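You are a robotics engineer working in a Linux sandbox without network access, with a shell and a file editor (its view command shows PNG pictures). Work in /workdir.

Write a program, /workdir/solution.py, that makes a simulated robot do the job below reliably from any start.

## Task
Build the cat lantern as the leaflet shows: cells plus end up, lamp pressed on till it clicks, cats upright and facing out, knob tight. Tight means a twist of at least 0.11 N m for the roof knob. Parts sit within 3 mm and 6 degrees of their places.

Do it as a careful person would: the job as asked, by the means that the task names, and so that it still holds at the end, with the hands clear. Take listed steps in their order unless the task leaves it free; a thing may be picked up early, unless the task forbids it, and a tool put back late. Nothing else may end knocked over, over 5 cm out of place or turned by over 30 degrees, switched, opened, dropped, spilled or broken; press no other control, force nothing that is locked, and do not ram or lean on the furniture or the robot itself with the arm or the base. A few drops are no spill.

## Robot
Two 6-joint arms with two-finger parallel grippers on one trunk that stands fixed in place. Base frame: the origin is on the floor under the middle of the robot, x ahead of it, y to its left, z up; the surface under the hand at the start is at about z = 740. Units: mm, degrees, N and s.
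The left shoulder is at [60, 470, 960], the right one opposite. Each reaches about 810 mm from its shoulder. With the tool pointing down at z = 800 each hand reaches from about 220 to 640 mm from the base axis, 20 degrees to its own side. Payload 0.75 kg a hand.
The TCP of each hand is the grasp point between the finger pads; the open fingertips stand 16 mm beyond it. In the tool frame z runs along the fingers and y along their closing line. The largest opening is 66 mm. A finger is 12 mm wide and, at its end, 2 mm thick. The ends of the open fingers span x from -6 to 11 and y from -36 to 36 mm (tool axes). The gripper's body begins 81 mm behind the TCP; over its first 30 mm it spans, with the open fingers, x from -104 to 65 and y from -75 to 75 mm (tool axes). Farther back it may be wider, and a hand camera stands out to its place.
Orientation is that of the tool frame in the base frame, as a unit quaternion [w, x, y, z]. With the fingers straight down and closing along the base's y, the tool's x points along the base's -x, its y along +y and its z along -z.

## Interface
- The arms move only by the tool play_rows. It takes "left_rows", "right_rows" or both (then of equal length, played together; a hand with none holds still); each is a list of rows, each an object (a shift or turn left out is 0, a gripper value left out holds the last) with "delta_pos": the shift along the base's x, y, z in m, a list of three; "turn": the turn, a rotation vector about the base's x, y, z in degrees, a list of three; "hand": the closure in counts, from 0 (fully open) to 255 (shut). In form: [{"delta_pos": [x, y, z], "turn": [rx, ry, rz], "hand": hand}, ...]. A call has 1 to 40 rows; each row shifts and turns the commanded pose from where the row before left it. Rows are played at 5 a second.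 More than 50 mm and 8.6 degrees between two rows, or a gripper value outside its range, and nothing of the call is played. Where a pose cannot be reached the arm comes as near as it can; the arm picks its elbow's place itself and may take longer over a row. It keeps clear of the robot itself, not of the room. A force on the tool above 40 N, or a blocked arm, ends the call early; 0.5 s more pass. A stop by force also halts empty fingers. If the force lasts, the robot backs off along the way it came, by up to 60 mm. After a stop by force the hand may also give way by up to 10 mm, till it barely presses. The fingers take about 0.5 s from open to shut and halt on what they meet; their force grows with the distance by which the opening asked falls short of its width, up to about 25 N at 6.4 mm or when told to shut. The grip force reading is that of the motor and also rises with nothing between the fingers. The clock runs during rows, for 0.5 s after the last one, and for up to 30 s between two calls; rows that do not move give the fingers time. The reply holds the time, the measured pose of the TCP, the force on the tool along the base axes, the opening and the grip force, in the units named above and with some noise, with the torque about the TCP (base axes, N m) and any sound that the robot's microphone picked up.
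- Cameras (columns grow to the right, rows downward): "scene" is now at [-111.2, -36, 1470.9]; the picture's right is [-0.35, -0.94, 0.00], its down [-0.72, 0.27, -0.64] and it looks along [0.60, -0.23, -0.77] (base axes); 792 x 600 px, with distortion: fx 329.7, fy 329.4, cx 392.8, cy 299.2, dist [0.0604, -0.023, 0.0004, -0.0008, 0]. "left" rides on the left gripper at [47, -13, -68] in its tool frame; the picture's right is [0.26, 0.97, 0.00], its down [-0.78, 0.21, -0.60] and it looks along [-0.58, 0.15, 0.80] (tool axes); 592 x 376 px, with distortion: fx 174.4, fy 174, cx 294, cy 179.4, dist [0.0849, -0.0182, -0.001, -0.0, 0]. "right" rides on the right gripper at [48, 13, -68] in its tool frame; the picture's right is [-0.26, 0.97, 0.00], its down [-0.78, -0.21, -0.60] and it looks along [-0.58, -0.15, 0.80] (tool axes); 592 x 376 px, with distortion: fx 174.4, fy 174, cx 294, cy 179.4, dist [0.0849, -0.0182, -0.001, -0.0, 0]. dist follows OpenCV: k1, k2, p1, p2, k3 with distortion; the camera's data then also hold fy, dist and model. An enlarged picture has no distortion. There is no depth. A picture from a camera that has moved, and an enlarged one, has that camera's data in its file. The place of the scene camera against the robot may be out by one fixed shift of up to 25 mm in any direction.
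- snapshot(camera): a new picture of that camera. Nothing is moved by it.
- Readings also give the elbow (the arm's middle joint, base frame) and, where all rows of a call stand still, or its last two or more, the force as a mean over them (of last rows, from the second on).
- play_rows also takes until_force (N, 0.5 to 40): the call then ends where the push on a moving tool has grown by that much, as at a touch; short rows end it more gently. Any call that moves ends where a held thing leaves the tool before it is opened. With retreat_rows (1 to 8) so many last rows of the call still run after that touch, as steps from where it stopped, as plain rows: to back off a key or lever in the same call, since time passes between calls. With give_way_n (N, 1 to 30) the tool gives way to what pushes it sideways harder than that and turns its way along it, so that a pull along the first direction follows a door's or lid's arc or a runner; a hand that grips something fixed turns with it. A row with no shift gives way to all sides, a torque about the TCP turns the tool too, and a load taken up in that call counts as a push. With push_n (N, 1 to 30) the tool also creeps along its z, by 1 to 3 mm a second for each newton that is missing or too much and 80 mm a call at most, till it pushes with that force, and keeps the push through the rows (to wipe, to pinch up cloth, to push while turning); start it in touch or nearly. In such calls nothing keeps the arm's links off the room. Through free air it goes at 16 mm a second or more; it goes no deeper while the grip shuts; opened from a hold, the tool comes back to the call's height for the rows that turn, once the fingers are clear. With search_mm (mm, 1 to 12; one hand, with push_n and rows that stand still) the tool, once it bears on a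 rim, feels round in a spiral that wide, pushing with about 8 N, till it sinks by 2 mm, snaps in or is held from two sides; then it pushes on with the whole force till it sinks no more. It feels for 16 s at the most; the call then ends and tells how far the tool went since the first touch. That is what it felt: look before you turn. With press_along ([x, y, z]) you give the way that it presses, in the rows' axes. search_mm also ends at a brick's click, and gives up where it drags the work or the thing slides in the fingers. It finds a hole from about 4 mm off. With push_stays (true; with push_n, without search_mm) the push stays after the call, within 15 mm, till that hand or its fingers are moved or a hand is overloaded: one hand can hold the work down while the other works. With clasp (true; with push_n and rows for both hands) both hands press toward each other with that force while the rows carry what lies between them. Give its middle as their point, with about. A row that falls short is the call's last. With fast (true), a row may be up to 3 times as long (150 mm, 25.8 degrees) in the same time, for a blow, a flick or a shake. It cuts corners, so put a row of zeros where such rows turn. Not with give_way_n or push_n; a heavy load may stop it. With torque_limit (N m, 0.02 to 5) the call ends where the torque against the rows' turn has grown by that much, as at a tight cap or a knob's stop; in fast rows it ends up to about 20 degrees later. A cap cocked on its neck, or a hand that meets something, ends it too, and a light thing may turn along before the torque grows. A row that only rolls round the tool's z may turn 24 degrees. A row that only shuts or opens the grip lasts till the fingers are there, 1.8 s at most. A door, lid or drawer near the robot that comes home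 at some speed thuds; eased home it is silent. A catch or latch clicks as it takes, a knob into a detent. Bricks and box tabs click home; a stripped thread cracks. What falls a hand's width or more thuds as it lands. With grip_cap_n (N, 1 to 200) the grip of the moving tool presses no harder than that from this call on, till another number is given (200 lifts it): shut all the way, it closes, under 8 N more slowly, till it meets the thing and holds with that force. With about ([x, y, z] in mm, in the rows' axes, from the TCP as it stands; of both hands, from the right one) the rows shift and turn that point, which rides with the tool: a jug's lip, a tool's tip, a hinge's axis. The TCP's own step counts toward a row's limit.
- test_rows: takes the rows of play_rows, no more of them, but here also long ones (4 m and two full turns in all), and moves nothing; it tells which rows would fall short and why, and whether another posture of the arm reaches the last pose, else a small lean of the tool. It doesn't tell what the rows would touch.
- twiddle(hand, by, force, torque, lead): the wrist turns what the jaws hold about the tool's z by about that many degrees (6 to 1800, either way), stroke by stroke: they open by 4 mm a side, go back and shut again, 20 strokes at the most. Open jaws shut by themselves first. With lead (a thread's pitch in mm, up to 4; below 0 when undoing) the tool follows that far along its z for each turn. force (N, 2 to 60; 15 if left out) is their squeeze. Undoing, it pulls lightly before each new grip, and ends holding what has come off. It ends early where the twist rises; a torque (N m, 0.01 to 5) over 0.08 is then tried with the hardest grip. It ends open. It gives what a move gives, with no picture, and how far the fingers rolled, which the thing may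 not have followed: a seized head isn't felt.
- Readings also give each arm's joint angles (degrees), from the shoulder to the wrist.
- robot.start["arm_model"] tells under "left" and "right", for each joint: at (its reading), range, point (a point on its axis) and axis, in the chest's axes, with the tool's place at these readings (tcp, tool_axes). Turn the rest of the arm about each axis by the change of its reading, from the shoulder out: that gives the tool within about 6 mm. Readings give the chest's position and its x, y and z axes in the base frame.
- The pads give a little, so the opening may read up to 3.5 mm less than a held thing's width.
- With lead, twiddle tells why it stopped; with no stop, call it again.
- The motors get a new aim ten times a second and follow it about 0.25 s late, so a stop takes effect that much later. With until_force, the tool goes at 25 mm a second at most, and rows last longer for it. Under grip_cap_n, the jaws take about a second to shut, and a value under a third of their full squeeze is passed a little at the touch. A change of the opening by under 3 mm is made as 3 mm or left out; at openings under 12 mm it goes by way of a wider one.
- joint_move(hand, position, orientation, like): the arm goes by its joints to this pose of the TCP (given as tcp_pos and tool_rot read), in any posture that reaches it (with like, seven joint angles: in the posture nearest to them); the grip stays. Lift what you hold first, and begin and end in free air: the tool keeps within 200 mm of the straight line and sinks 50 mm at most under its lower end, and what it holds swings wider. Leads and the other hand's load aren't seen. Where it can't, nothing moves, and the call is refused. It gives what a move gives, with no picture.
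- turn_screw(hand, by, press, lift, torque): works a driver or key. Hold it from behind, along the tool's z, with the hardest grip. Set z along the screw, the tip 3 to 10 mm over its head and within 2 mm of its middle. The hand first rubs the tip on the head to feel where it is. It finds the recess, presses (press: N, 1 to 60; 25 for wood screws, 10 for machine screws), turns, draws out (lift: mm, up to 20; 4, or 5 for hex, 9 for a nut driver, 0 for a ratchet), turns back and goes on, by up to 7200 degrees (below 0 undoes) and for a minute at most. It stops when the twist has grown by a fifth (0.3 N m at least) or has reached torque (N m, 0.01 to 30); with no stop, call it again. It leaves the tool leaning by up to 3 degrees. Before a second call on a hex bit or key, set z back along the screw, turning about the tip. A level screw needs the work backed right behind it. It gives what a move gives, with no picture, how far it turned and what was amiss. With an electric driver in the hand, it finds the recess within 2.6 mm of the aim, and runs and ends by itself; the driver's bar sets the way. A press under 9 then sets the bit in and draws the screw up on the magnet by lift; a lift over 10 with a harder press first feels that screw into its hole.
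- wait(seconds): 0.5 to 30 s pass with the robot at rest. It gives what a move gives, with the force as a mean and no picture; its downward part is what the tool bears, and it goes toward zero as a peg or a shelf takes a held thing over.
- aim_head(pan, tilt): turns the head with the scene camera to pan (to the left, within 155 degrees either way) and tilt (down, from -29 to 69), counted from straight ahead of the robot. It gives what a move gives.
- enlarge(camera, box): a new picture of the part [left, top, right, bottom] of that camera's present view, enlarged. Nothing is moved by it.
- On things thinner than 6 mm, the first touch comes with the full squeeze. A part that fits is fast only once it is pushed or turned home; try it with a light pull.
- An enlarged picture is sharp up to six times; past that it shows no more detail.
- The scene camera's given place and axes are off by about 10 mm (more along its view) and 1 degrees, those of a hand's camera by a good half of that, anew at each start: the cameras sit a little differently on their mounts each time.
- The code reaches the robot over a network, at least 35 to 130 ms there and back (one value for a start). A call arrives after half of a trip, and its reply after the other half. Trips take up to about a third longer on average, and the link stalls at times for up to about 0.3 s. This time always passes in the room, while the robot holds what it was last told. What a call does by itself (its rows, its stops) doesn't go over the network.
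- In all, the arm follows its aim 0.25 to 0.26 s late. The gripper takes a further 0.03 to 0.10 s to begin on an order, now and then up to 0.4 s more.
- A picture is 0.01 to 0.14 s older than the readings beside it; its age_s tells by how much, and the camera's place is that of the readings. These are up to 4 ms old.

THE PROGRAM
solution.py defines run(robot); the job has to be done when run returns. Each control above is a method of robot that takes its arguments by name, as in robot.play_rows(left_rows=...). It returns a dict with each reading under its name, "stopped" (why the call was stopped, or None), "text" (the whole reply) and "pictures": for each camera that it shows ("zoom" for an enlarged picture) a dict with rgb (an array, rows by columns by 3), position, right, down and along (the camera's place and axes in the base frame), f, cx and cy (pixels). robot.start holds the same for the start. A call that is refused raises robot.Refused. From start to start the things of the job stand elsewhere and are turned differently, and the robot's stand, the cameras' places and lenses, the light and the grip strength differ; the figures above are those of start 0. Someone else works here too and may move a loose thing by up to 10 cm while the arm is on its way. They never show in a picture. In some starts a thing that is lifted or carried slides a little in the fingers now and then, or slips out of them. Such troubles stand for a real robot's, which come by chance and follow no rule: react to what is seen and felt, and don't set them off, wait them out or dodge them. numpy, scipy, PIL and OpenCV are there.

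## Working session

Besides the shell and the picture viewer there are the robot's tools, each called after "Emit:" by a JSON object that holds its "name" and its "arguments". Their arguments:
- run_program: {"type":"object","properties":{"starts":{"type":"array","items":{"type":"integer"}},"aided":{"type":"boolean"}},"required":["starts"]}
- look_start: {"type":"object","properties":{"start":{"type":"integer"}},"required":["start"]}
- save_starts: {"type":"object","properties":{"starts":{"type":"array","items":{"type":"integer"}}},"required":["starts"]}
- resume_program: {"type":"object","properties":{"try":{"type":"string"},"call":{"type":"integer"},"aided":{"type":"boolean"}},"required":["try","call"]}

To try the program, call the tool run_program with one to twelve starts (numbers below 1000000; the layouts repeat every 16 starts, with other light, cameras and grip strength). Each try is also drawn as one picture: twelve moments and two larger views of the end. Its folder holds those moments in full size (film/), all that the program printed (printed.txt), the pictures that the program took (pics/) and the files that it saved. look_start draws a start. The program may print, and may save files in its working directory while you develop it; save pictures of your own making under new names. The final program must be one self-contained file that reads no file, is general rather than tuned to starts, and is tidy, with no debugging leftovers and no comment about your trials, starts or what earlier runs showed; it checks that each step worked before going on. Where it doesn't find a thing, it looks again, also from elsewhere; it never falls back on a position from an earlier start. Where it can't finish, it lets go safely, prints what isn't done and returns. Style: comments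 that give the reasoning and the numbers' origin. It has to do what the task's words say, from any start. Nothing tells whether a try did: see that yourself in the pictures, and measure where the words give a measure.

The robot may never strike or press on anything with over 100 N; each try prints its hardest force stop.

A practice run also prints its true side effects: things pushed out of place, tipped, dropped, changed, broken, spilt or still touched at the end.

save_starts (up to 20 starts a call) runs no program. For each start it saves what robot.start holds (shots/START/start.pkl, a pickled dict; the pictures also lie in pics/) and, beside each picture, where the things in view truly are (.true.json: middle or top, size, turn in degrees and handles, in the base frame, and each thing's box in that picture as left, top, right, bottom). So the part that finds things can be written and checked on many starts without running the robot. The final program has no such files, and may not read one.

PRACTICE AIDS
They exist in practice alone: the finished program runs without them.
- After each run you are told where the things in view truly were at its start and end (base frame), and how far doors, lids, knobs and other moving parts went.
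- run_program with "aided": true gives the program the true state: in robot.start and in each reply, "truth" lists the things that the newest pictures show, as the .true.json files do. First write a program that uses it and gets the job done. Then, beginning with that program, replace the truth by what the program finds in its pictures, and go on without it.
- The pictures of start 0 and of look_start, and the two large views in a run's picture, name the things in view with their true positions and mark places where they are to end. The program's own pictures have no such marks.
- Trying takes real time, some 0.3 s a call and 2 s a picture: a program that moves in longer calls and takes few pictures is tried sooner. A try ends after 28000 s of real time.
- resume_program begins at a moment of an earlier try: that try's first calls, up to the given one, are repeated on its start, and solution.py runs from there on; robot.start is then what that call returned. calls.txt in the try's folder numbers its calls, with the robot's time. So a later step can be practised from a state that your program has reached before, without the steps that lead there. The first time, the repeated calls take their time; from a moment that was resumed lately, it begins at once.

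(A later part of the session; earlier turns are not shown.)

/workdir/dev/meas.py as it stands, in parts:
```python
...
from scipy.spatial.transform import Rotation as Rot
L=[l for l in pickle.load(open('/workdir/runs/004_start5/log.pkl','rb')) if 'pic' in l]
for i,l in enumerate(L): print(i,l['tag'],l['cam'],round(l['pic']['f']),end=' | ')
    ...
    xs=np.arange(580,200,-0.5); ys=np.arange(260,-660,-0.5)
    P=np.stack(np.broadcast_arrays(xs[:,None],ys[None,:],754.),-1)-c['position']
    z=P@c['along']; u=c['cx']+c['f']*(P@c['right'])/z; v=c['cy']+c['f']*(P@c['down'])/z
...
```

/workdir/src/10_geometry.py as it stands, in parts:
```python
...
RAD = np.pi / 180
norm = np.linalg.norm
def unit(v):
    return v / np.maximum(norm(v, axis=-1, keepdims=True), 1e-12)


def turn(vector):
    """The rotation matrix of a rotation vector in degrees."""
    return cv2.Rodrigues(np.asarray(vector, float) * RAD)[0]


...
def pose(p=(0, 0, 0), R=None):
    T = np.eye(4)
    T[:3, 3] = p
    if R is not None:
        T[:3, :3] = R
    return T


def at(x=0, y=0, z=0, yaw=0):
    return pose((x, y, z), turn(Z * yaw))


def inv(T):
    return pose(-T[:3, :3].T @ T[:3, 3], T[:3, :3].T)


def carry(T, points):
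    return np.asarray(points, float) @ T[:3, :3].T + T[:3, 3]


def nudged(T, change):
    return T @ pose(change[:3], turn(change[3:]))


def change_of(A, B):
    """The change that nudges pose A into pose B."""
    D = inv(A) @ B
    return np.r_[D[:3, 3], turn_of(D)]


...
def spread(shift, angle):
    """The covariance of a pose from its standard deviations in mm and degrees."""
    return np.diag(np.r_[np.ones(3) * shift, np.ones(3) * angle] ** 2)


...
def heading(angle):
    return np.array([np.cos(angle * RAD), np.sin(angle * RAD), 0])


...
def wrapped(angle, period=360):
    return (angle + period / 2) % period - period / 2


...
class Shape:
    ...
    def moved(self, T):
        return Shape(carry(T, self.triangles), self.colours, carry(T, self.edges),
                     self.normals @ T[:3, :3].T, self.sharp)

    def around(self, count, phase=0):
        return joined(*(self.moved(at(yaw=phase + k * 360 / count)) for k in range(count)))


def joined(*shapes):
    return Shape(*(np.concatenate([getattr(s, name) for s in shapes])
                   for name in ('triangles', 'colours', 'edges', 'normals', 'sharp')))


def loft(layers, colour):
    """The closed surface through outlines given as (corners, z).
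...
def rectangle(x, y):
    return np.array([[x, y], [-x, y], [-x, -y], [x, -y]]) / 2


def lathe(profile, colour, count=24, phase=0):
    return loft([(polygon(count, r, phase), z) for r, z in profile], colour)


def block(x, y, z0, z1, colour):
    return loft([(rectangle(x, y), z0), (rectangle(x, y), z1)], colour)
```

View /workdir/pics/a.png

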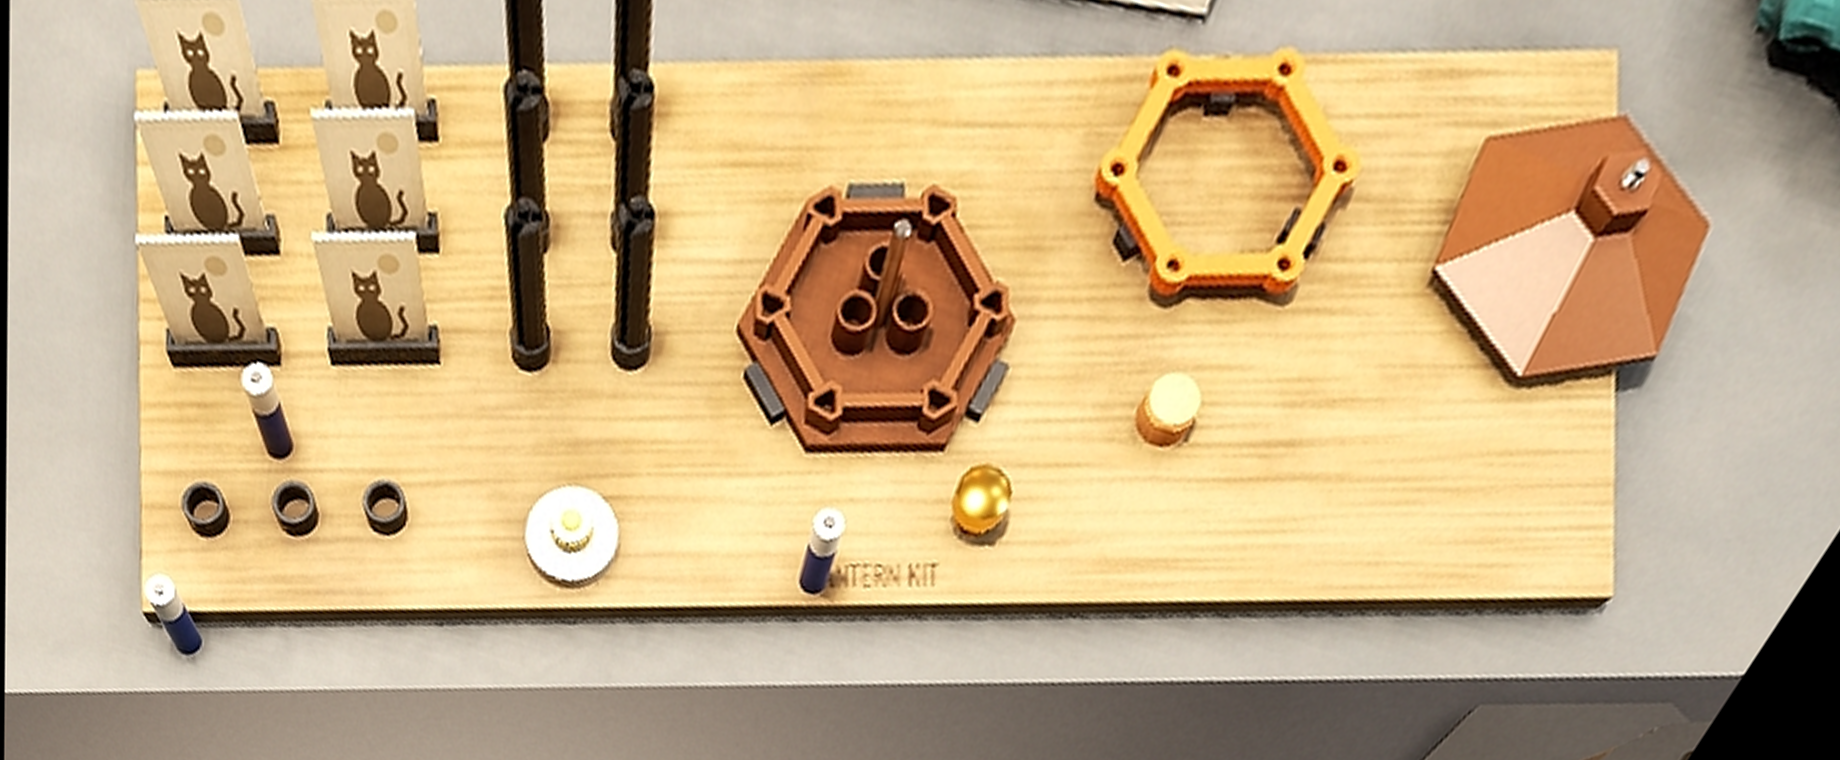

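```bash
cd /workdir; cat > src/30_vision.py <<'E'
# ---------------------------------------------------------------- seeing
# Poses are measured by laying the edges of the shapes over those of a picture.

class Frame:
    """An uncertain pose in a parent frame (the board, if none), and the shape that stands there."""

    def __init__(self, T, cov=None, parent=None, shape=None):
        self.T, self.cov, self.parent, self.shape = T, cov, parent, shape

    def place(self):
        return self.T if self.parent is None else self.parent.place() @ self.T

    def rides_on(self, other):
        return self is other or self.parent is not None and self.parent.rides_on(other)

    def attach(self, parent):
        self.T = self.place() if parent is None else inv(parent.place()) @ self.place()
        self.parent = parent


class View:
    """An enlarged picture (these have no distortion) and the frame of its camera."""

    def __init__(self, picture, camera):
        self.camera = camera
        self.f, self.centre = picture['f'], np.array([picture['cx'], picture['cy']])
        self.rgb = np.asarray(picture['rgb'], np.float32)
        self.size = np.array(self.rgb.shape[1::-1])
        self.smooth = cv2.GaussianBlur(self.rgb, (0, 0), 0.9)
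        self.gx = cv2.Sobel(self.smooth, cv2.CV_32F, 1, 0, scale=1 / 8)
        self.gy = cv2.Sobel(self.smooth, cv2.CV_32F, 0, 1, scale=1 / 8)
        # Most pixels lie on no edge, so the median slope is the camera's grain.
        self.faint = max(2.0, 2.5 * np.median(np.hypot(self.gx[::3, ::3], self.gy[::3, ::3])))
        self.distances = None

    def pixels(self, points):
        """Where points given in the camera's axes show."""
        return points[..., :2] / np.maximum(points[..., 2:], 1e-6) * self.f + self.centre

    def project(self, points):
        return self.pixels(carry(inv(self.camera.place()), points))

    def rays(self, pixels):
        flat = (np.asarray(pixels, float) - self.centre) / self.f
        return np.concatenate([flat, np.ones_like(flat[..., :1])], -1)

    def on_level(self, pixels, z):
        """The points at height z that these pixels show."""
        T = self.camera.place()
        way = self.rays(pixels) @ T[:3, :3].T
        return T[:3, 3] + way * ((z - T[2, 3]) / way[..., 2:])

    def inside(self, pixels, border=4):
        return ((pixels > border) & (pixels < self.size - 1 - border)).all(-1)

    def read(self, image, pixels):
        grid = np.asarray(pixels, np.float32).reshape(len(pixels), -1, 2)
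        values = cv2.remap(image, grid, None, cv2.INTER_LINEAR, borderMode=cv2.BORDER_REPLICATE)
        return values.reshape(*np.shape(pixels)[:-1], -1)

    def edge_distances(self):
        """For each of 8 directions, every pixel's distance to the nearest edge that faces that way."""
        if self.distances is None:
            best = np.argmax(self.gx ** 2 + self.gy ** 2, 2)[..., None]
            gx, gy = (np.take_along_axis(g, best, 2)[..., 0] for g in (self.gx, self.gy))
            found = cv2.Canny((gx * 16).astype(np.int16), (gy * 16).astype(np.int16),
                              16 * self.faint, 16 * 1.8 * self.faint, L2gradient=True) > 0
            way = np.arctan2(gy, gx) * (8 / np.pi)
            self.distances = np.array([cv2.distanceTransform(
                (~found | (np.abs(wrapped(way - k, 8)) > 0.9)).astype(np.uint8), cv2.DIST_L2, 3)
                for k in range(8)])
        return self.distances

    def surfaces(self, things):
        """The triangles that face the camera within its view, in its axes, and whose they are."""
        back = inv(self.camera.place())
        low, high = self.rays([[0, 0], self.size])[:, :2]
        found, owners = [np.zeros((0, 3, 3))], [np.zeros((0, 2), int)]
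        for k, thing in enumerate(things):
            t = carry(back @ thing.place(), thing.shape.triangles)
            out = (t[..., :2] < low * t[..., 2:]).all(1) | (t[..., :2] > high * t[..., 2:]).all(1)
            keep = np.flatnonzero(~out.any(1))
            keep = keep[(np.cross(t[keep, 0], t[keep, 1]) * t[keep, 2]).sum(1) < 0]
            found.append(t[keep])
            owners.append(np.c_[np.full(len(keep), k), keep])
        return np.concatenate(found), np.concatenate(owners)

    def cast(self, triangles, pixels):
        """The depth of the nearest of these triangles at each pixel, and its index (-1 for none)."""
        rays = self.rays(pixels).astype(np.float32)
        sides = np.cross(triangles, np.roll(triangles, -1, axis=1))
        volume = (sides[:, 0] * triangles[:, 2]).sum(1)
        walls = unit(sides).astype(np.float32)
        depth, index = np.full(len(rays), np.inf), np.full(len(rays), -1)
        for start in range(0, len(rays), 1000):
            i, j = np.nonzero(np.logical_and.reduce([rays[start:start + 1000] @ walls[:, k].T <= 0
                                                     for k in range(3)]))
            i += start
            far = volume[j] / np.minimum((rays[i] * sides[j].sum(1)).sum(1), -1e-9)
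            order = np.argsort(-far)
            depth[i[order]], index[i[order]] = far[order], j[order]
        return depth, index


class Outline:
    """Points along those edges of some things that a view should show."""

    def __init__(self, view, things, others, most=700):
        self.view, self.things = view, things
        back = inv(view.camera.place())
        ends, owner = [], []
        for k, thing in enumerate(things):
            T, shape = back @ thing.place(), thing.shape
            e = carry(T, shape.edges)
            facing = ((shape.normals @ T[:3, :3].T) * unit(e[:, :1])).sum(2) < 0
            shows = (facing[:, 0] != facing[:, 1]) | (shape.sharp & facing.any(1))
            ends.append(e[shows & (e[..., 2].max(1) > 20)])
            owner.append(np.full(len(ends[-1]), k))
        ends, owner = np.concatenate(ends), np.concatenate(owner)
        # Cut edges short 20 mm before the camera, then space points evenly in the picture.
        for a, b in ((0, 1), (1, 0)):
            near = ends[:, a, 2] < 20
            part = (20 - ends[near, a, 2:]) / (ends[near, b, 2:] - ends[near, a, 2:])
            ends[near, a] += part * (ends[near, b] - ends[near, a])
        px = view.pixels(ends)
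        length = norm(px[:, 1] - px[:, 0], axis=1)
        length[(px < 0).all(1).any(1) | (px > view.size).all(1).any(1)] = 0
        total = np.cumsum(length)
        along = np.arange(2, total[-1] if len(total) else 0, 4.0)
        edge = np.searchsorted(total, along)
        part = (1 - (total[edge] - along) / length[edge])[:, None]
        pixels = px[edge, 0] * (1 - part) + px[edge, 1] * part
        keep = np.flatnonzero(view.inside(pixels, 6))
        keep = keep[::1 + len(keep) // (2 * most)]
        edge, part, pixels = edge[keep], part[keep], pixels[keep]
        depth = 1 / ((1 - part[:, 0]) / ends[edge, 0, 2] + part[:, 0] / ends[edge, 1, 2])
        solid = things + [t for t in others if t not in things]
        front = view.cast(view.surfaces(solid)[0], pixels)[0]
        keep = np.flatnonzero(front > depth - 0.3)
        edge = edge[keep]
        self.pixels, self.owner = pixels[keep], owner[edge]
        self.points = view.rays(self.pixels) * depth[keep, None]
        self.normal = unit(px[edge, 1] - px[edge, 0]) @ [[0, 1], [-1, 0]]
        # An edge is found to about 0.4 pixel, and the shapes are true to about 0.1 mm.
        self.noise = np.hypot(0.4, 0.1 * view.f / depth[keep])

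    def motion(self, free):
        """How each point moves in the picture with a change of the free frames: points x 2 x 6n."""
        view, p = self.view, self.points
        lens = np.zeros((len(p), 2, 3))
        lens[:, 0, 0] = lens[:, 1, 1] = view.f / p[:, 2]
        lens[:, :, 2] = -view.f * p[:, :2] / p[:, 2:] ** 2
        columns = []
        for frame in free:
            T = inv(view.camera.place()) @ frame.place()
            sign = np.array([int(t.rides_on(frame)) for t in self.things]) - view.camera.rides_on(frame)
            swing = np.cross(T[:3, :3].T, (p - T[:3, 3])[:, None]).transpose(0, 2, 1) * RAD
            columns.append(np.concatenate([lens @ T[:3, :3], lens @ swing], 2) * sign[self.owner, None, None])
        return np.concatenate(columns, 2)

    def candidates(self, reach):
        """The three clearest edges across each point: their offsets in pixels and their weights."""
        view, steps = self.view, np.arange(-reach - 1, reach + 2)
        spots = self.pixels[:, None] + steps[:, None] * self.normal[:, None]
        n, gx, gy = self.normal[:, None, None], view.read(view.gx, spots), view.read(view.gy, spots)
        across = norm(gx * n[..., 0] + gy * n[..., 1], axis=2) / 1.5
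        aslant = norm(gx * n[..., 1] - gy * n[..., 0], axis=2) / 1.5
        a, b, c = across[:, :-2], across[:, 1:-1], across[:, 2:]
        peak = (b > a) & (b >= c) & (b > view.faint) & (aslant[:, 1:-1] < 0.6 * b)
        offset = steps[1:-1] + 0.5 * (a - c) / np.minimum(a - 2 * b + c, -1e-6) * peak
        weight = peak * b / (b + 3 * view.faint)
        best = np.argsort(-weight, 1)[:, :3]
        return np.take_along_axis(offset, best, 1), np.take_along_axis(weight, best, 1)

    def agreement(self):
        """Which points have an edge of the picture right under them."""
        if not len(self.pixels):
            return np.zeros(0, bool)
        offset, weight = self.candidates(4)
        return ((weight > 0) & (np.abs(offset) < 0.8 + 1.5 * self.noise[:, None])).any(1)


def block_diagonal(blocks):
    M = np.zeros((6 * len(blocks),) * 2)
    for k, b in enumerate(blocks):
        M[6 * k:6 * k + 6, 6 * k:6 * k + 6] = b
    return M


def search(outlines, free, cov):
    """The change, within the reach of cov, that brings the outlines nearest to edges of the pictures.

    Many guesses are scored, and the best ones bred, while the tolerated distance shrinks.
    """
    random = np.random.default_rng(0)
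    root = np.linalg.cholesky(cov)
    picks = [slice(None, None, 1 + len(o.pixels) // 220) for o in outlines]
    moves = [o.motion(free)[pick] @ root for o, pick in zip(outlines, picks)]
    flat = np.concatenate(moves).reshape(-1, len(cov))
    power, axes = np.linalg.eigh(flat.T @ flat / len(flat))
    swing = np.sqrt(np.maximum(power, 1e-9))
    tolerance = 1.5
    while np.prod(np.maximum(1, 2.5 * swing / tolerance)) > 3000:
        tolerance *= 1.15
    guesses = random.standard_normal((4000, len(cov))) * 1.25 * (swing > 0.3 * tolerance)
    guesses[0] = 0
    while True:
        score = -0.004 * (guesses ** 2).sum(1)
        for o, pick, move in zip(outlines, picks, moves):
            distances = o.view.edge_distances()
            way = np.round(np.arctan2(o.normal[pick, 1], o.normal[pick, 0]) * 8 / np.pi).astype(int) % 8
            u, v = (np.clip(np.float32(guesses) @ np.float32(move[:, k] @ axes).T + o.pixels[pick, k] + 0.5,
                            0, o.view.size[k] - 1).astype(np.int32) for k in (0, 1))
            near = distances[way, v, u] / tolerance
            score += (1 / (1 + near * near)).sum(1) / (len(flat) / 2)
        best = guesses[np.argsort(-score)[:50]]
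        if tolerance <= 1.5:
            return root @ axes @ best[0]
        jitter = np.minimum(0.7 * tolerance / swing, 0.4)
        guesses = np.r_[best, np.repeat(best, 24, 0) + random.standard_normal((1200, len(cov))) * jitter]
        tolerance = max(1.5, 0.7 * tolerance)


def fit(views, things, free, others, wide=True):
    """Moves the free frames till the things lie on the pictures' edges, within their covariances.

    Returns the share of the outline that agrees, the number of its points and the new covariances.
    """
    first = [frame.T for frame in free]
    cov = block_diagonal([frame.cov for frame in free])
    prior = np.linalg.inv(cov)
    information = prior
    for reach in ((0,) if wide else ()) + (6, 3):
        outlines = [o for o in (Outline(view, things, others) for view in views) if len(o.pixels) > 5]
        if not outlines:
            return 0.0, 0, [frame.cov for frame in free]
        if reach == 0:
            step = search(outlines, free, cov)
        else:
            J = np.concatenate([(o.motion(free) * o.normal[..., None]).sum(1) for o in outlines])
            offset, weight = (np.concatenate(c) for c in zip(*(o.candidates(reach) for o in outlines)))
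            noise = np.concatenate([o.noise for o in outlines])[:, None]
            gone = np.concatenate([change_of(T, frame.T) for T, frame in zip(first, free)])
            step = np.zeros(len(cov))
            for slack in np.geomspace(reach / 2.5, reach / 8, 7):
                miss = offset - (J @ step)[:, None]
                like = weight * np.exp(-0.5 * miss ** 2 / (slack ** 2 + noise ** 2))
                # Neighbouring points err alike, so about eight of them count as one.
                share = like / (like.sum(1, keepdims=True) + 0.15) / noise ** 2 / 8
                information = prior + (J * share.sum(1)[:, None]).T @ J
                step = np.linalg.solve(information, J.T @ (share * offset).sum(1) - prior @ gone)
        for k, frame in enumerate(free):
            frame.T = nudged(frame.T, step[6 * k:6 * k + 6])
    agree = ((weight > 0) & (np.abs(offset - (J @ step)[:, None]) < 0.6 + 1.5 * noise)).any(1)
    after = np.linalg.inv(information)
    return agree.mean(), len(agree), [after[k:k + 6, k:k + 6] for k in range(0, len(after), 6)]
E
cat > dev/pm.py <<'E'
# parametric models for measuring
exec(open('/workdir/src/10_geometry.py').read()); exec(open('/workdir/src/30_vision.py').read())
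import pickle
BROWN,GREY,BLACK,WOOD,CREAM,ORANGE,STEEL,WHITE,BLUE,GOLD,AMBER,YELLOW=[(150,80,50),(70,65,65),(25,20,18),(215,180,115),(215,200,175),(245,150,40),(170,160,150),(240,235,230),(40,40,110),(210,160,50),(235,170,100),(240,220,100)]
def tri(flat,apex):
    # truncated triangle, apex toward -x, flat side toward +x
    out=[]
    for k in range(3):
        y=(apex-flat*0.5)/np.sin(60*RAD)
        out+=[turn(Z*120*k)@[flat,-y,0],turn(Z*120*k)@[flat,y,0]]
    return np.array(out)[:,:2]
P=dict(plR=68,plH=8,plC=1,R=54,wW=7.5,wH=17,sH=21,sF=7.3,sA=10.3,sf=3.6,sa=6.6,sc=1.2,scz=1.5,cR=14.5,cO=9.5,cI=7.7,cH=27,cC=.6,rR=4,rH=69,rC=1,
 chD=63.5,chW=7,chL=28,chH=6,bx=270,by=730,bc=1,hO=10,hI=8,hH=12,kO=10.5,kI=8,kH=10,kx=-87,ky=245,rL=55,rW=11,rHt=12,rl=48,rw=4.5,
 px=-8,py=122,nx=-8,ny=245,nt=2,nW=46,nH=70,pR=8.7,pg=1.9,pi=4,pT=83,pc=1,pP=91,pr=2.8,pk=2.5,pq=1.2,pyaw=0,pz=1,
 fx=66,fy=-170,fz=9,fH=8,fW=10,fO=9,fi=3.2,fc=4.6,fcz=1.5,fb=.7)
def base(p):
    g=type('o',(),p)
    plate=lathe([(g.plR,0),(g.plR,g.plH-g.plC),(g.plR-g.plC,g.plH)],BROWN,6,30)
    wall=block(g.wW,g.R-8,g.plH,g.wH,BROWN).moved(at(g.R*np.cos(30*RAD))).around(6)
    sock=loft([(tri(g.sF,g.sA),g.plH),(tri(g.sF,g.sA),g.sH),(tri(g.sf+g.sc,g.sa+g.sc),g.sH),(tri(g.sf,g.sa),g.sH-g.scz),(tri(g.sf,g.sa),g.plH+.5)],BROWN).moved(at(g.R)).around(6,30)
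    cup=lathe([(g.cO,g.plH),(g.cO,g.cH),(g.cI+g.cC,g.cH),(g.cI,g.cH-g.cC),(g.cI,g.plH+1)],BROWN).moved(at(g.cR)).around(3)
    rod=lathe([(g.rR,g.plH),(g.rR,g.rH-g.rC),(g.rR-g.rC,g.rH)],STEEL,16)
    return joined(plate,wall,sock,cup,rod)
def board(p):
    g=type('o',(),p)
    s=[loft([(rectangle(g.bx,g.by),-14),(rectangle(g.bx,g.by),0)],WOOD),block(g.chW,g.chL,0,g.chH,GREY).moved(at(g.chD)).around(3)]
    for i in range(3):
        s.append(lathe([(g.kO,0),(g.kO,g.kH),(g.kI,g.kH),(g.kI,.5)],GREY).moved(at(g.kx,g.ky+45*i)))
        for j in range(2):
            s.append(lathe([(g.hO,0),(g.hO,g.hH),(g.hI,g.hH),(g.hI,.5)],GREY).moved(at(g.px+55*i,g.py+50*j)))
            s.append(loft([(rectangle(g.rW,g.rL),0),(rectangle(g.rW,g.rL),g.rHt),(rectangle(g.rw,g.rl),g.rHt),(rectangle(g.rw,g.rl),.5)],GREY).moved(at(g.px+55*i,g.ny+80*j)))
    return joined(*s)
def rib(g,c):
    # rib toward -x between grooves at +-120 deg
    R=g.pR-c; w=g.pg+c
    a=np.degrees(np.arcsin(w/R))
    arc=[R*heading(t)[:2] for t in np.linspace(120+a,240-a,5)]
    inner=[(turn(Z*240)@[g.pi,-w,0])[:2],(turn(Z*120)@[g.pi,w,0])[:2]]
    return np.array(arc+inner)
def post(p):
    g=type('o',(),p)
    ribs=loft([(rib(g,0),12),(rib(g,0),g.pT-g.pc),(rib(g,g.pc),g.pT)],BLACK).around(3)
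    core=lathe([(g.pi+.4,0),(g.pi+.4,g.pT)],BLACK,6,30)
    pin=lathe([(g.pr,g.pT),(g.pr,g.pP-g.pk),(g.pq,g.pP)],BLACK,12)
    return joined(ribs,core,pin)
def panel(p):
    g=type('o',(),p)
    return block(3,g.nW,0,g.nH,CREAM)
def frame(p):
    g=type('o',(),p)
    bar=loft([(rectangle(g.fW,g.R-14),0),(rectangle(g.fW,g.R-14),g.fH-g.fb),(rectangle(g.fW-2*g.fb,g.R-14),g.fH)],ORANGE).moved(at(g.R*np.cos(30*RAD))).around(6)
    eye=lathe([(g.fO,0),(g.fO,g.fH),(g.fc,g.fH),(g.fi,g.fH-g.fcz),(g.fi,.3)],ORANGE,16).moved(at(g.R)).around(6,30)
    return joined(bar,eye)
def scene(p):
    g=type('o',(),p)
    T=[Frame(at(),shape=base(p)),Frame(at(),shape=board(p))]
    ps=post(p); pn=panel(p)
    for i in range(3):
        for j in range(2):
            T.append(Frame(at(g.px+55*i,g.py+50*j,g.pz,g.pyaw),shape=ps))
            T.append(Frame(at(g.nx+55*i,g.ny+80*j,.3)@pose(R=turn(Y*g.nt)),shape=pn))
    T.append(Frame(at(g.fx,g.fy,g.fz),shape=frame(p)))
    return T
def campose(c,origin):
    R=np.array([c['right'],c['down'],c['along']]).T
    return pose(c['position']-origin,Rotation.from_matrix(R).as_matrix())
def overlay(v,things,others=(),sc=1,title=''):
    im=cv2.resize(v.rgb.astype('u1'),None,fx=sc,fy=sc,interpolation=cv2.INTER_CUBIC)
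    o=Outline(v,things,list(others),most=3000); ok=o.agreement()
    for q,a in zip(o.pixels,ok):
        cv2.circle(im,tuple(np.round(((q+.5)*sc-.5)*8).astype(int)),6,(0,255,0) if a else (255,0,255),-1,cv2.LINE_AA,3)
    cv2.putText(im,title,(3,14),0,.5,(0,255,255),1)
    return im
def sheet(ims,out='/workdir/pics/a.png',cols=3):
    h=max(i.shape[0] for i in ims); w=max(i.shape[1] for i in ims)
    W=np.zeros((h*((len(ims)+cols-1)//cols),w*cols,3),'u1')
    for k,i in enumerate(ims): W[k//cols*h:k//cols*h+i.shape[0],k%cols*w:k%cols*w+i.shape[1]]=i
    cv2.imwrite(out,W[...,::-1])
E
cat > dev/m1.py <<'E'
from pm import *
import time
L=[l for l in pickle.load(open('/workdir/runs/004_start5/log.pkl','rb')) if 'pic' in l]
O=np.array([390,-180,754.])
S=scene(P)
groups={'scene':[30,31,32,33,34,36],'bt':[1,2,3],'bs':[5,6,7],'pt':[9,10],'ps':[12,13,14],'ft':[16,17],'fs':[19,20],'pa':[27,28]}
ims=[];cams={}
for n,g in groups.items():
    T0=campose(L[g[0]]['pic'],O)
    cam=Frame(T0,spread(12,1.5) if n=='scene' else spread(8,3))
    V=[View(L[i]['pic'],cam) for i in g]
    t=time.time()
    r=fit(V[:1],S,[cam],[]); t=time.time()-t
    cam.cov=spread(3,.5); r2=fit(V[:1],S,[cam],[]); 
    print(n,np.round(r[0],2),np.round(r2[0],2),r[1],np.round(change_of(T0,cam.T),1),round(t,2))
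    cams[n]=cam.T
    ims.append(overlay(V[1 if n=='scene' else 0],S,title=n)[:376,:592])
pickle.dump(cams,open('cams.pkl','wb'))
sheet(ims)
E
cd dev; python3 m1.py
```

```text
scene 0.7 0.7 735 [  7.5   2.3 -14.   -1.    0.1   0.3] 0.2
bt 0.48 0.48 864 [ 4.2  4.   3.3  0.8  1.2 -0.9] 0.12
bs 0.4 0.4 739 [-0.8  5.   4.5  0.7  0.5 -0.7] 0.12
pt 0.46 0.43 781 [ 0.1  7.   0.4  1.5  2.2 -0.8] 0.11
ps 0.53 0.53 657 [-0.6  4.7  2.   0.9  1.  -0.3] 0.12
ft 0.63 0.64 781 [-0.7  6.7  1.5  1.1  2.6  0.2] 0.09
fs 0.71 0.71 552 [ 1.6  7.4  6.3 -0.6  0.7 -0.1] 0.09
pa 0.52 0.5 507 [-4.6 -3.5 -3.9 -3.  -0.5  2.5] 0.1
```

View /workdir/pics/a.png

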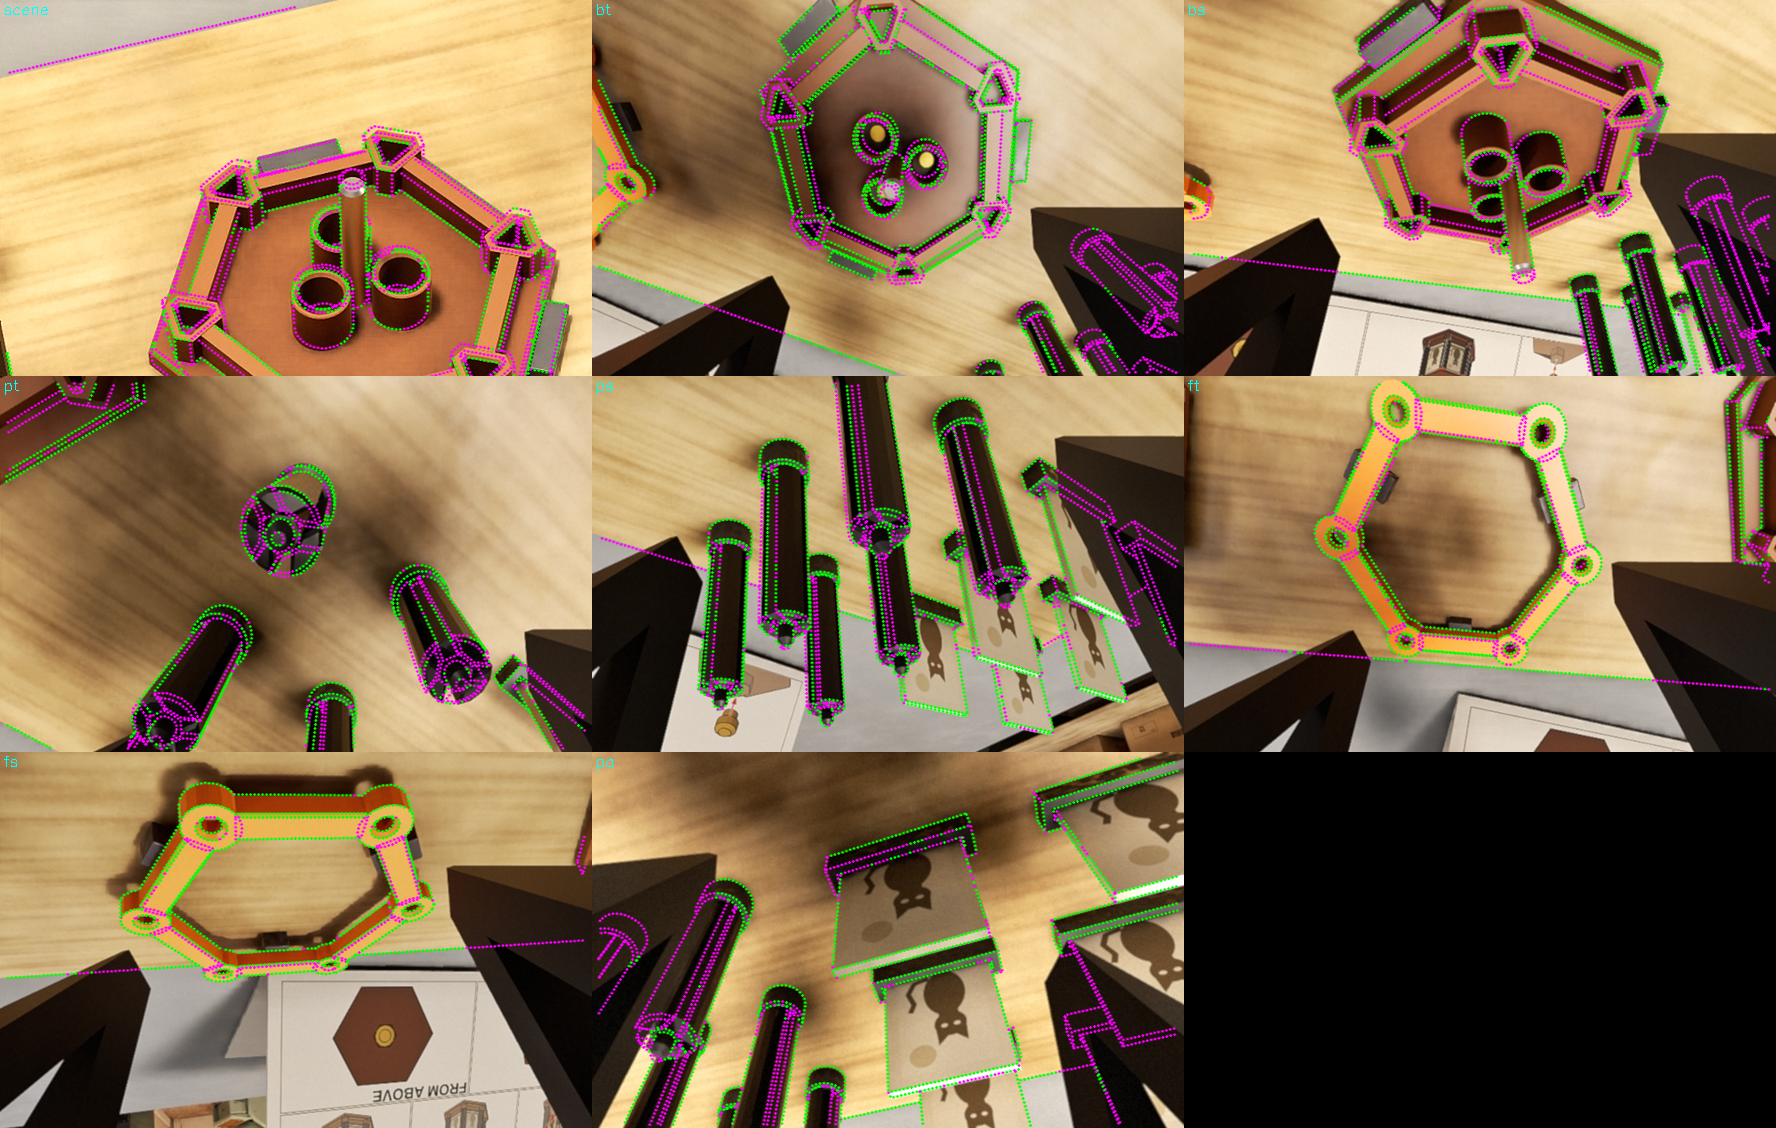

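```bash
cd /workdir/dev; cat > bundle.py <<'E'
from pm import *
def attach(o):
    # edge index and fraction of each sample
    o.ei=np.zeros(len(o.points),int); o.et=np.zeros(len(o.points))
    for k,t in enumerate(o.things):
        m=np.flatnonzero(o.owner==k)
        if not len(m): continue
        q=carry(inv(t.place())@o.view.camera.place(),o.points[m]); e=t.shape.edges
        d=e[:,1]-e[:,0]; s=np.clip(((q[:,None]-e[:,0])*d).sum(2)/np.maximum((d*d).sum(1),1e-9),0,1)
        j=np.argmin(norm(q[:,None]-e[:,0]-s[...,None]*d,axis=2),1)
        o.ei[m]=j; o.et[m]=s[np.arange(len(m)),j]
def pix(o,things):
    W=np.zeros((len(o.points),3))
    for k,t in enumerate(things):
        m=o.owner==k
        if m.any():
            e=t.shape.edges[o.ei[m]]; W[m]=carry(t.place(),e[:,0]+o.et[m,None]*(e[:,1]-e[:,0]))
    return o.view.project(W)
def bundle(views,cams,make,P,names,reaches=(8,8,6,5,4,3,3),sig=2.,others=lambda v:[],most=1500):
    # make(P) -> list of things, or function view -> list of things
    for reach in reaches:
        def get(S,v): return S(v) if callable(S) else S
        S=make(P); Sd=[make({**P,n:P[n]+.02}) for n in names]
        Js=[];offs=[];ws=[];ns=[]
        for v in views:
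            o=Outline(v,get(S,v),others(v),most=most)
            if len(o.pixels)<5: continue
            attach(o); p0=pix(o,get(S,v))
            Jp=np.array([((pix(o,get(s,v))-p0)*o.normal).sum(1)/.02 for s in Sd]).T.reshape(len(p0),-1)
            g=v.read(v.gx,o.pixels[:,None])[:,0].sum(1)*o.normal[:,0]+v.read(v.gy,o.pixels[:,None])[:,0].sum(1)*o.normal[:,1]
            Js.append(np.c_[Jp,(o.motion(cams)*o.normal[...,None]).sum(1),np.sign(g)])
            a,b=o.candidates(reach); offs.append(a); ws.append(b); ns.append(o.noise)
        J=np.concatenate(Js); off=np.concatenate(offs); w=np.concatenate(ws); noise=np.concatenate(ns)[:,None]
        pri=np.diag(np.r_[np.ones(len(names))/sig**2,np.concatenate([1/np.diag(c.cov) for c in cams]),4.])
        step=np.zeros(len(pri))
        for slack in np.geomspace(reach/2,reach/8,12):
            miss=off-(J@step)[:,None]; like=w*np.exp(-.5*miss**2/(slack**2+noise**2))
            sh=like/(like.sum(1,keepdims=True)+.1)/noise**2/8
            I=pri+(J*sh.sum(1)[:,None]).T@J; step=np.linalg.solve(I,J.T@(sh*off).sum(1))
        for k,n in enumerate(names): P[n]+=step[k]
        for k,c in enumerate(cams): c.T=nudged(c.T,step[len(names)+6*k:][:6])
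        miss=np.abs(off-(J@step)[:,None]); ok=((w>0)&(miss<1)).any(1)
        print('reach',reach,'agree %.3f'%ok.mean(),'bias %.2f'%step[-1])
    sd=np.sqrt(np.diag(np.linalg.inv(I)))
    print(' '.join('%s=%.2f(%.2f)'%(n,P[n],s) for n,s in zip(names,sd)))
E
cat > m2.py <<'E'
from bundle import *
L=[l for l in pickle.load(open('/workdir/runs/004_start5/log.pkl','rb')) if 'pic' in l]
groups={'scene':[30,31,32,33,34,36,37,38,39],'bt':[1,2,3],'bs':[5,6,7],'pt':[9,10],'ps':[12,13,14],'ft':[16,17],'fs':[19,20],'pa':[27,28]}
C=pickle.load(open('cams.pkl','rb'))
cams={n:Frame(C[n],spread(5,2)) for n in C}
V={i:View(L[i]['pic'],cams[n]) for n,g in groups.items() for i in g}
for y in (0,60,90,-90,):
    P['pyaw']=y; S=scene(P); print(y,[round(Outline(V[i],S[2:14:2],S).agreement().mean(),2) for i in (9,10,12,13,32)])
P.update(pyaw=float(sys.argv[1]) if len(sys.argv:=__import__('sys').argv)>1 else 90) if False else None
import sys
P.update(pyaw=float(sys.argv[1]),sH=20,rH=68,wW=6.5,sF=6.5,sA=9.5)
names=[n for n in P if n not in('bc','pz','pyaw','rl','rw')]
bundle(list(V.values()),list(cams.values()),scene,P,names,reaches=(8,8,8,6,6,5,4,3,3))
pickle.dump((P,{n:c.T for n,c in cams.items()}),open('p1.pkl','wb'))
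S=scene(P)
sheet([overlay(V[i],S,title=str(i)) for i in (2,3,7,6,10,13,17,20,28)])
E
sed -i '/^P.update(pyaw=float(sys.argv\[1\]) if/d' m2.py; time python3 m2.py 90
```

```text
0 [np.float64(0.38), np.float64(0.34), np.float64(0.51), np.float64(0.41), np.float64(0.63)]
60 [np.float64(0.3), np.float64(0.3), np.float64(0.44), np.float64(0.32), np.float64(0.41)]
90 [np.float64(0.3), np.float64(0.3), np.float64(0.29), np.float64(0.25), np.float64(0.44)]
-90 [np.float64(0.51), np.float64(0.5), np.float64(0.7), np.float64(0.57), np.float64(0.79)]
reach 8 agree 0.646 bias -0.14
reach 8 agree 0.640 bias -0.18
reach 8 agree 0.661 bias -0.17
reach 6 agree 0.689 bias -0.20
reach 6 agree 0.634 bias -0.17
reach 5 agree 0.655 bias -0.18
reach 4 agree 0.655 bias -0.20
reach 3 agree 0.657 bias -0.20
reach 3 agree 0.658 bias -0.20
plR=68.90(0.03) plH=7.86(0.04) plC=0.00(0.02) R=53.93(0.02) wW=5.93(0.02) wH=20.48(0.04) sH=20.66(0.04) sF=7.25(0.02) sA=9.25(0.02) sf=4.15(0.05) sa=6.11(0.05) sc=0.79(0.05) scz=1.27(0.21) cR=15.51(0.02) cO=9.46(0.02) cI=8.41(0.03) cH=26.47(0.05) cC=-0.04(0.03) rR=4.04(0.03) rH=66.55(0.13) rC=1.10(0.07) chD=63.37(0.04) chW=8.73(0.06) chL=27.61(0.08) chH=7.58(0.07) bx=269.58(0.09) by=737.71(0.19) hO=9.96(0.02) hI=8.27(0.04) hH=12.64(0.06) kO=10.36(0.03) kI=8.48(0.04) kH=12.52(0.13) kx=-87.93(0.08) ky=244.57(0.08) rL=54.67(0.06) rW=10.60(0.06) rHt=11.82(0.05) px=-7.65(0.04) py=121.89(0.04) nx=-7.66(0.12) ny=244.75(0.07) nt=2.33(0.14) nW=46.47(0.04) nH=70.74(0.10) pR=8.51(0.01) pg=3.49(0.02) pi=7.85(0.02) pT=83.19(0.07) pc=0.08(0.03) pP=91.04(0.14) pr=2.93(0.03) pk=1.61(0.15) pq=1.33(0.05) fx=65.84(0.09) fy=-169.75(0.08) fz=10.15(0.11) fH=6.78(0.04) fW=10.01(0.03) fO=9.07(0.02) fi=3.61(0.07) fc=3.31(0.03) fcz=1.91(1.99) fb=-0.02(0.02)
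real	0m39.584s
user	1m2.957s
sys	0m1.768s
```

View /workdir/pics/a.png

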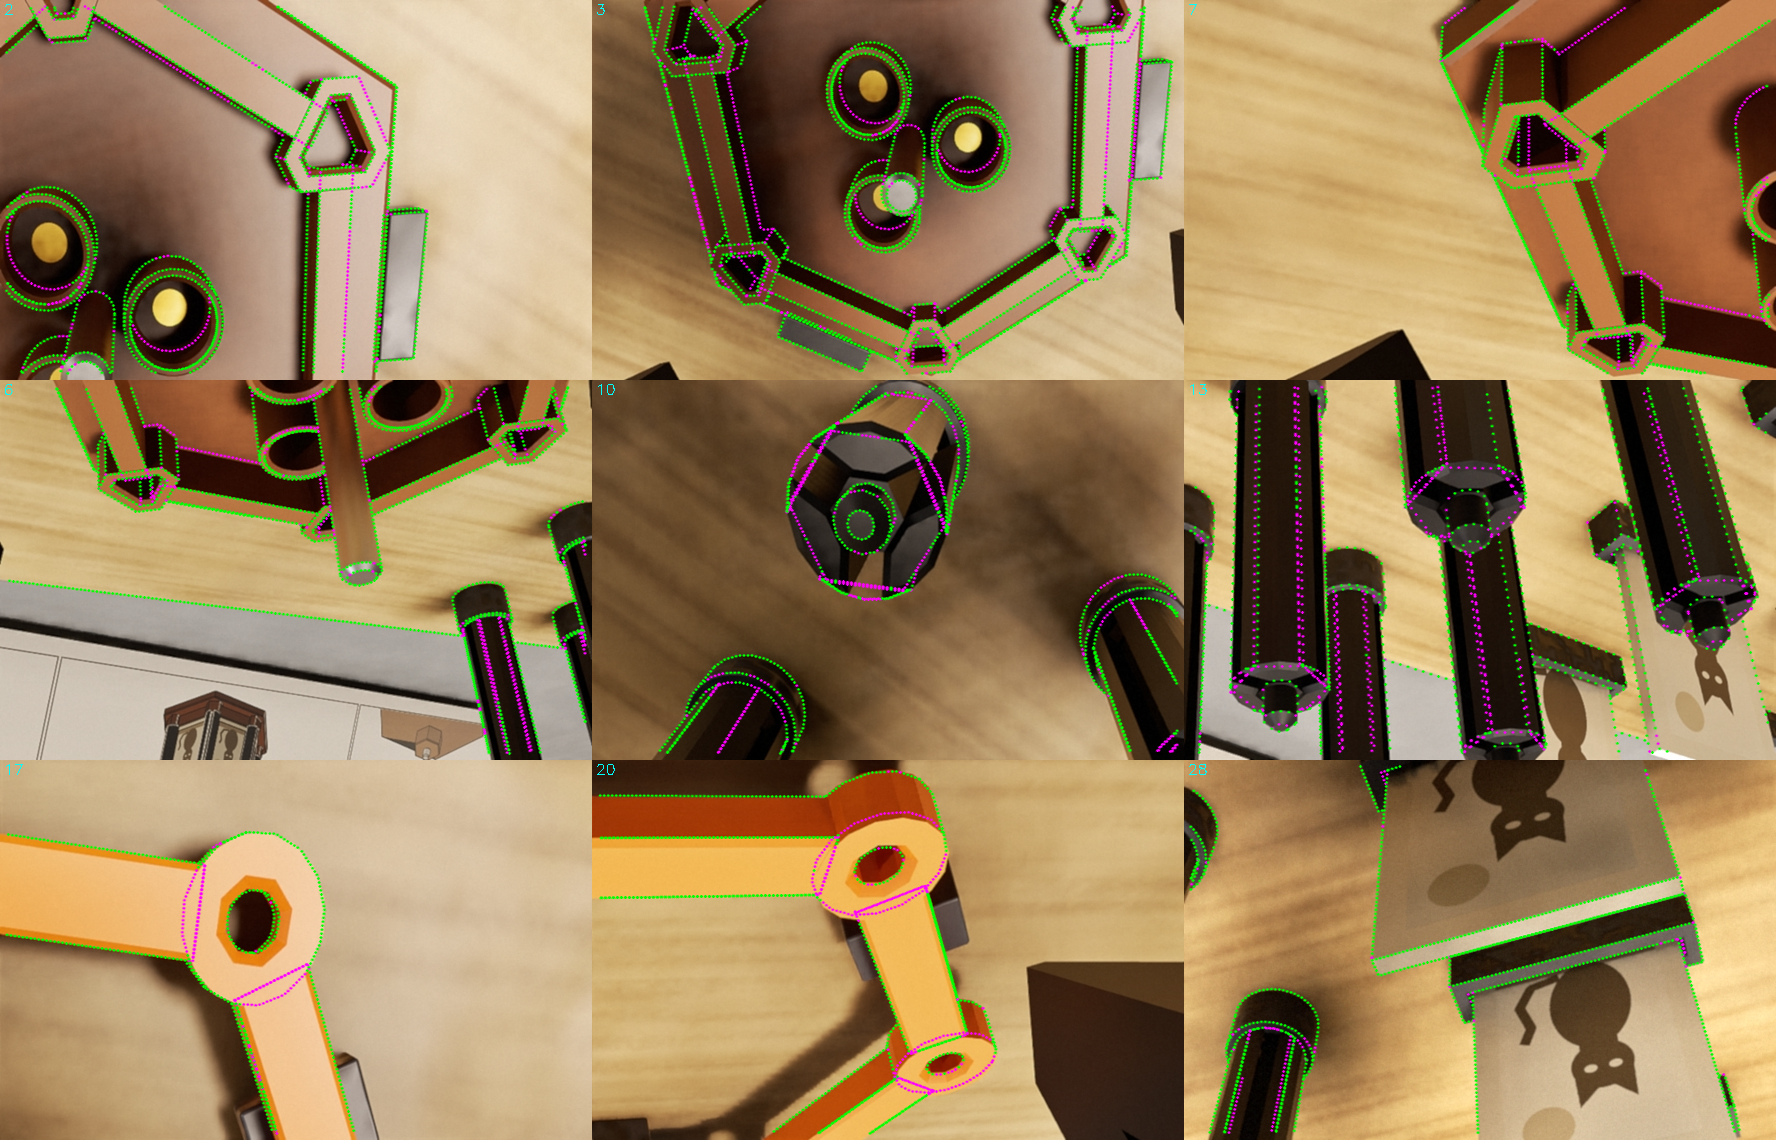

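```bash
cd /workdir/dev; sed -i 's/sH=20,rH=68,wW=6.5,sF=6.5,sA=9.5)/sH=20.6,wH=20.5,rH=66.5,wW=6,sF=7.25,sA=9.25,sf=4.1,sa=6.1,sc=1,cR=15.5,cI=7.7,cC=.7,cH=26.5,plR=69,plC=.8,by=738,fc=5,fi=3.3,fcz=1.7,fH=8,fz=9,hH=12.6,kH=12.6,chW=8.7,chH=7.6)/' m2.py; python3 m2.py -90 | tail -2; cat > m3.py <<'E'
from bundle import *
L=[l for l in pickle.load(open('/workdir/runs/004_start5/log.pkl','rb')) if 'pic' in l]
P,C=pickle.load(open('p1.pkl','rb'))
def rect(i,cam,T,half,res=40,gam=1):
    v=View(L[i]['pic'],Frame(C[cam])); a=np.arange(-half,half,1/res)
    W=carry(T,np.stack(np.broadcast_arrays(a[None,:],-a[:,None],0.),-1))
    im=cv2.remap(v.rgb,v.project(W).astype('f4'),None,cv2.INTER_CUBIC)
    im=(255*np.clip(im/255,0,1)**gam).astype('u1')
    for k in range(-half,half+1):
        for m in range(-half,half+1):
            cv2.circle(im,(int((k+half)*res),int((m+half)*res)),2 if k%5==0 and m%5==0 else 1,(0,255,0),-1)
    return im
sheet([rect(10,'pt',at(P['px'],P['py'],1+P['pT'],-90),11,27,.5),rect(2,'bt',at(yaw=150)@at(54,0,P['sH']),11,27),rect(17,'ft',at(P['fx'],P['fy'],P['fz']+P['fH'],150)@at(54),11,27)])
E
python3 m3.py
```

```text
reach 3 agree 0.724 bias -0.19
plR=68.91(0.03) plH=7.87(0.04) plC=0.00(0.02) R=53.94(0.02) wW=5.94(0.02) wH=20.50(0.04) sH=20.67(0.04) sF=7.25(0.02) sA=9.25(0.02) sf=4.14(0.04) sa=6.11(0.05) sc=0.80(0.05) scz=1.28(0.20) cR=15.50(0.02) cO=9.47(0.02) cI=7.41(0.02) cH=26.48(0.05) cC=0.96(0.03) rR=4.04(0.03) rH=66.59(0.10) rC=1.10(0.07) chD=63.36(0.04) chW=8.78(0.06) chL=27.58(0.08) chH=7.57(0.06) bx=269.63(0.08) by=738.04(0.18) hO=9.83(0.02) hI=10.01(0.02) hH=12.52(0.06) kO=10.37(0.03) kI=8.35(0.04) kH=12.68(0.13) kx=-87.93(0.08) ky=244.71(0.08) rL=54.69(0.06) rW=10.53(0.06) rHt=11.90(0.05) px=-7.73(0.03) py=121.85(0.04) nx=-7.75(0.11) ny=244.81(0.06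) nt=2.40(0.13) nW=46.49(0.04) nH=70.80(0.09) pR=8.49(0.01) pg=1.83(0.01) pi=3.30(0.03) pT=84.17(0.06) pc=0.93(0.02) pP=91.14(0.12) pr=2.95(0.03) pk=1.61(0.14) pq=1.33(0.05) fx=65.85(0.09) fy=-169.81(0.07) fz=10.18(0.10) fH=6.78(0.04) fW=10.03(0.03) fO=9.07(0.02) fi=3.60(0.07) fc=3.31(0.03) fcz=1.33(1.95) fb=-0.01(0.02)
```

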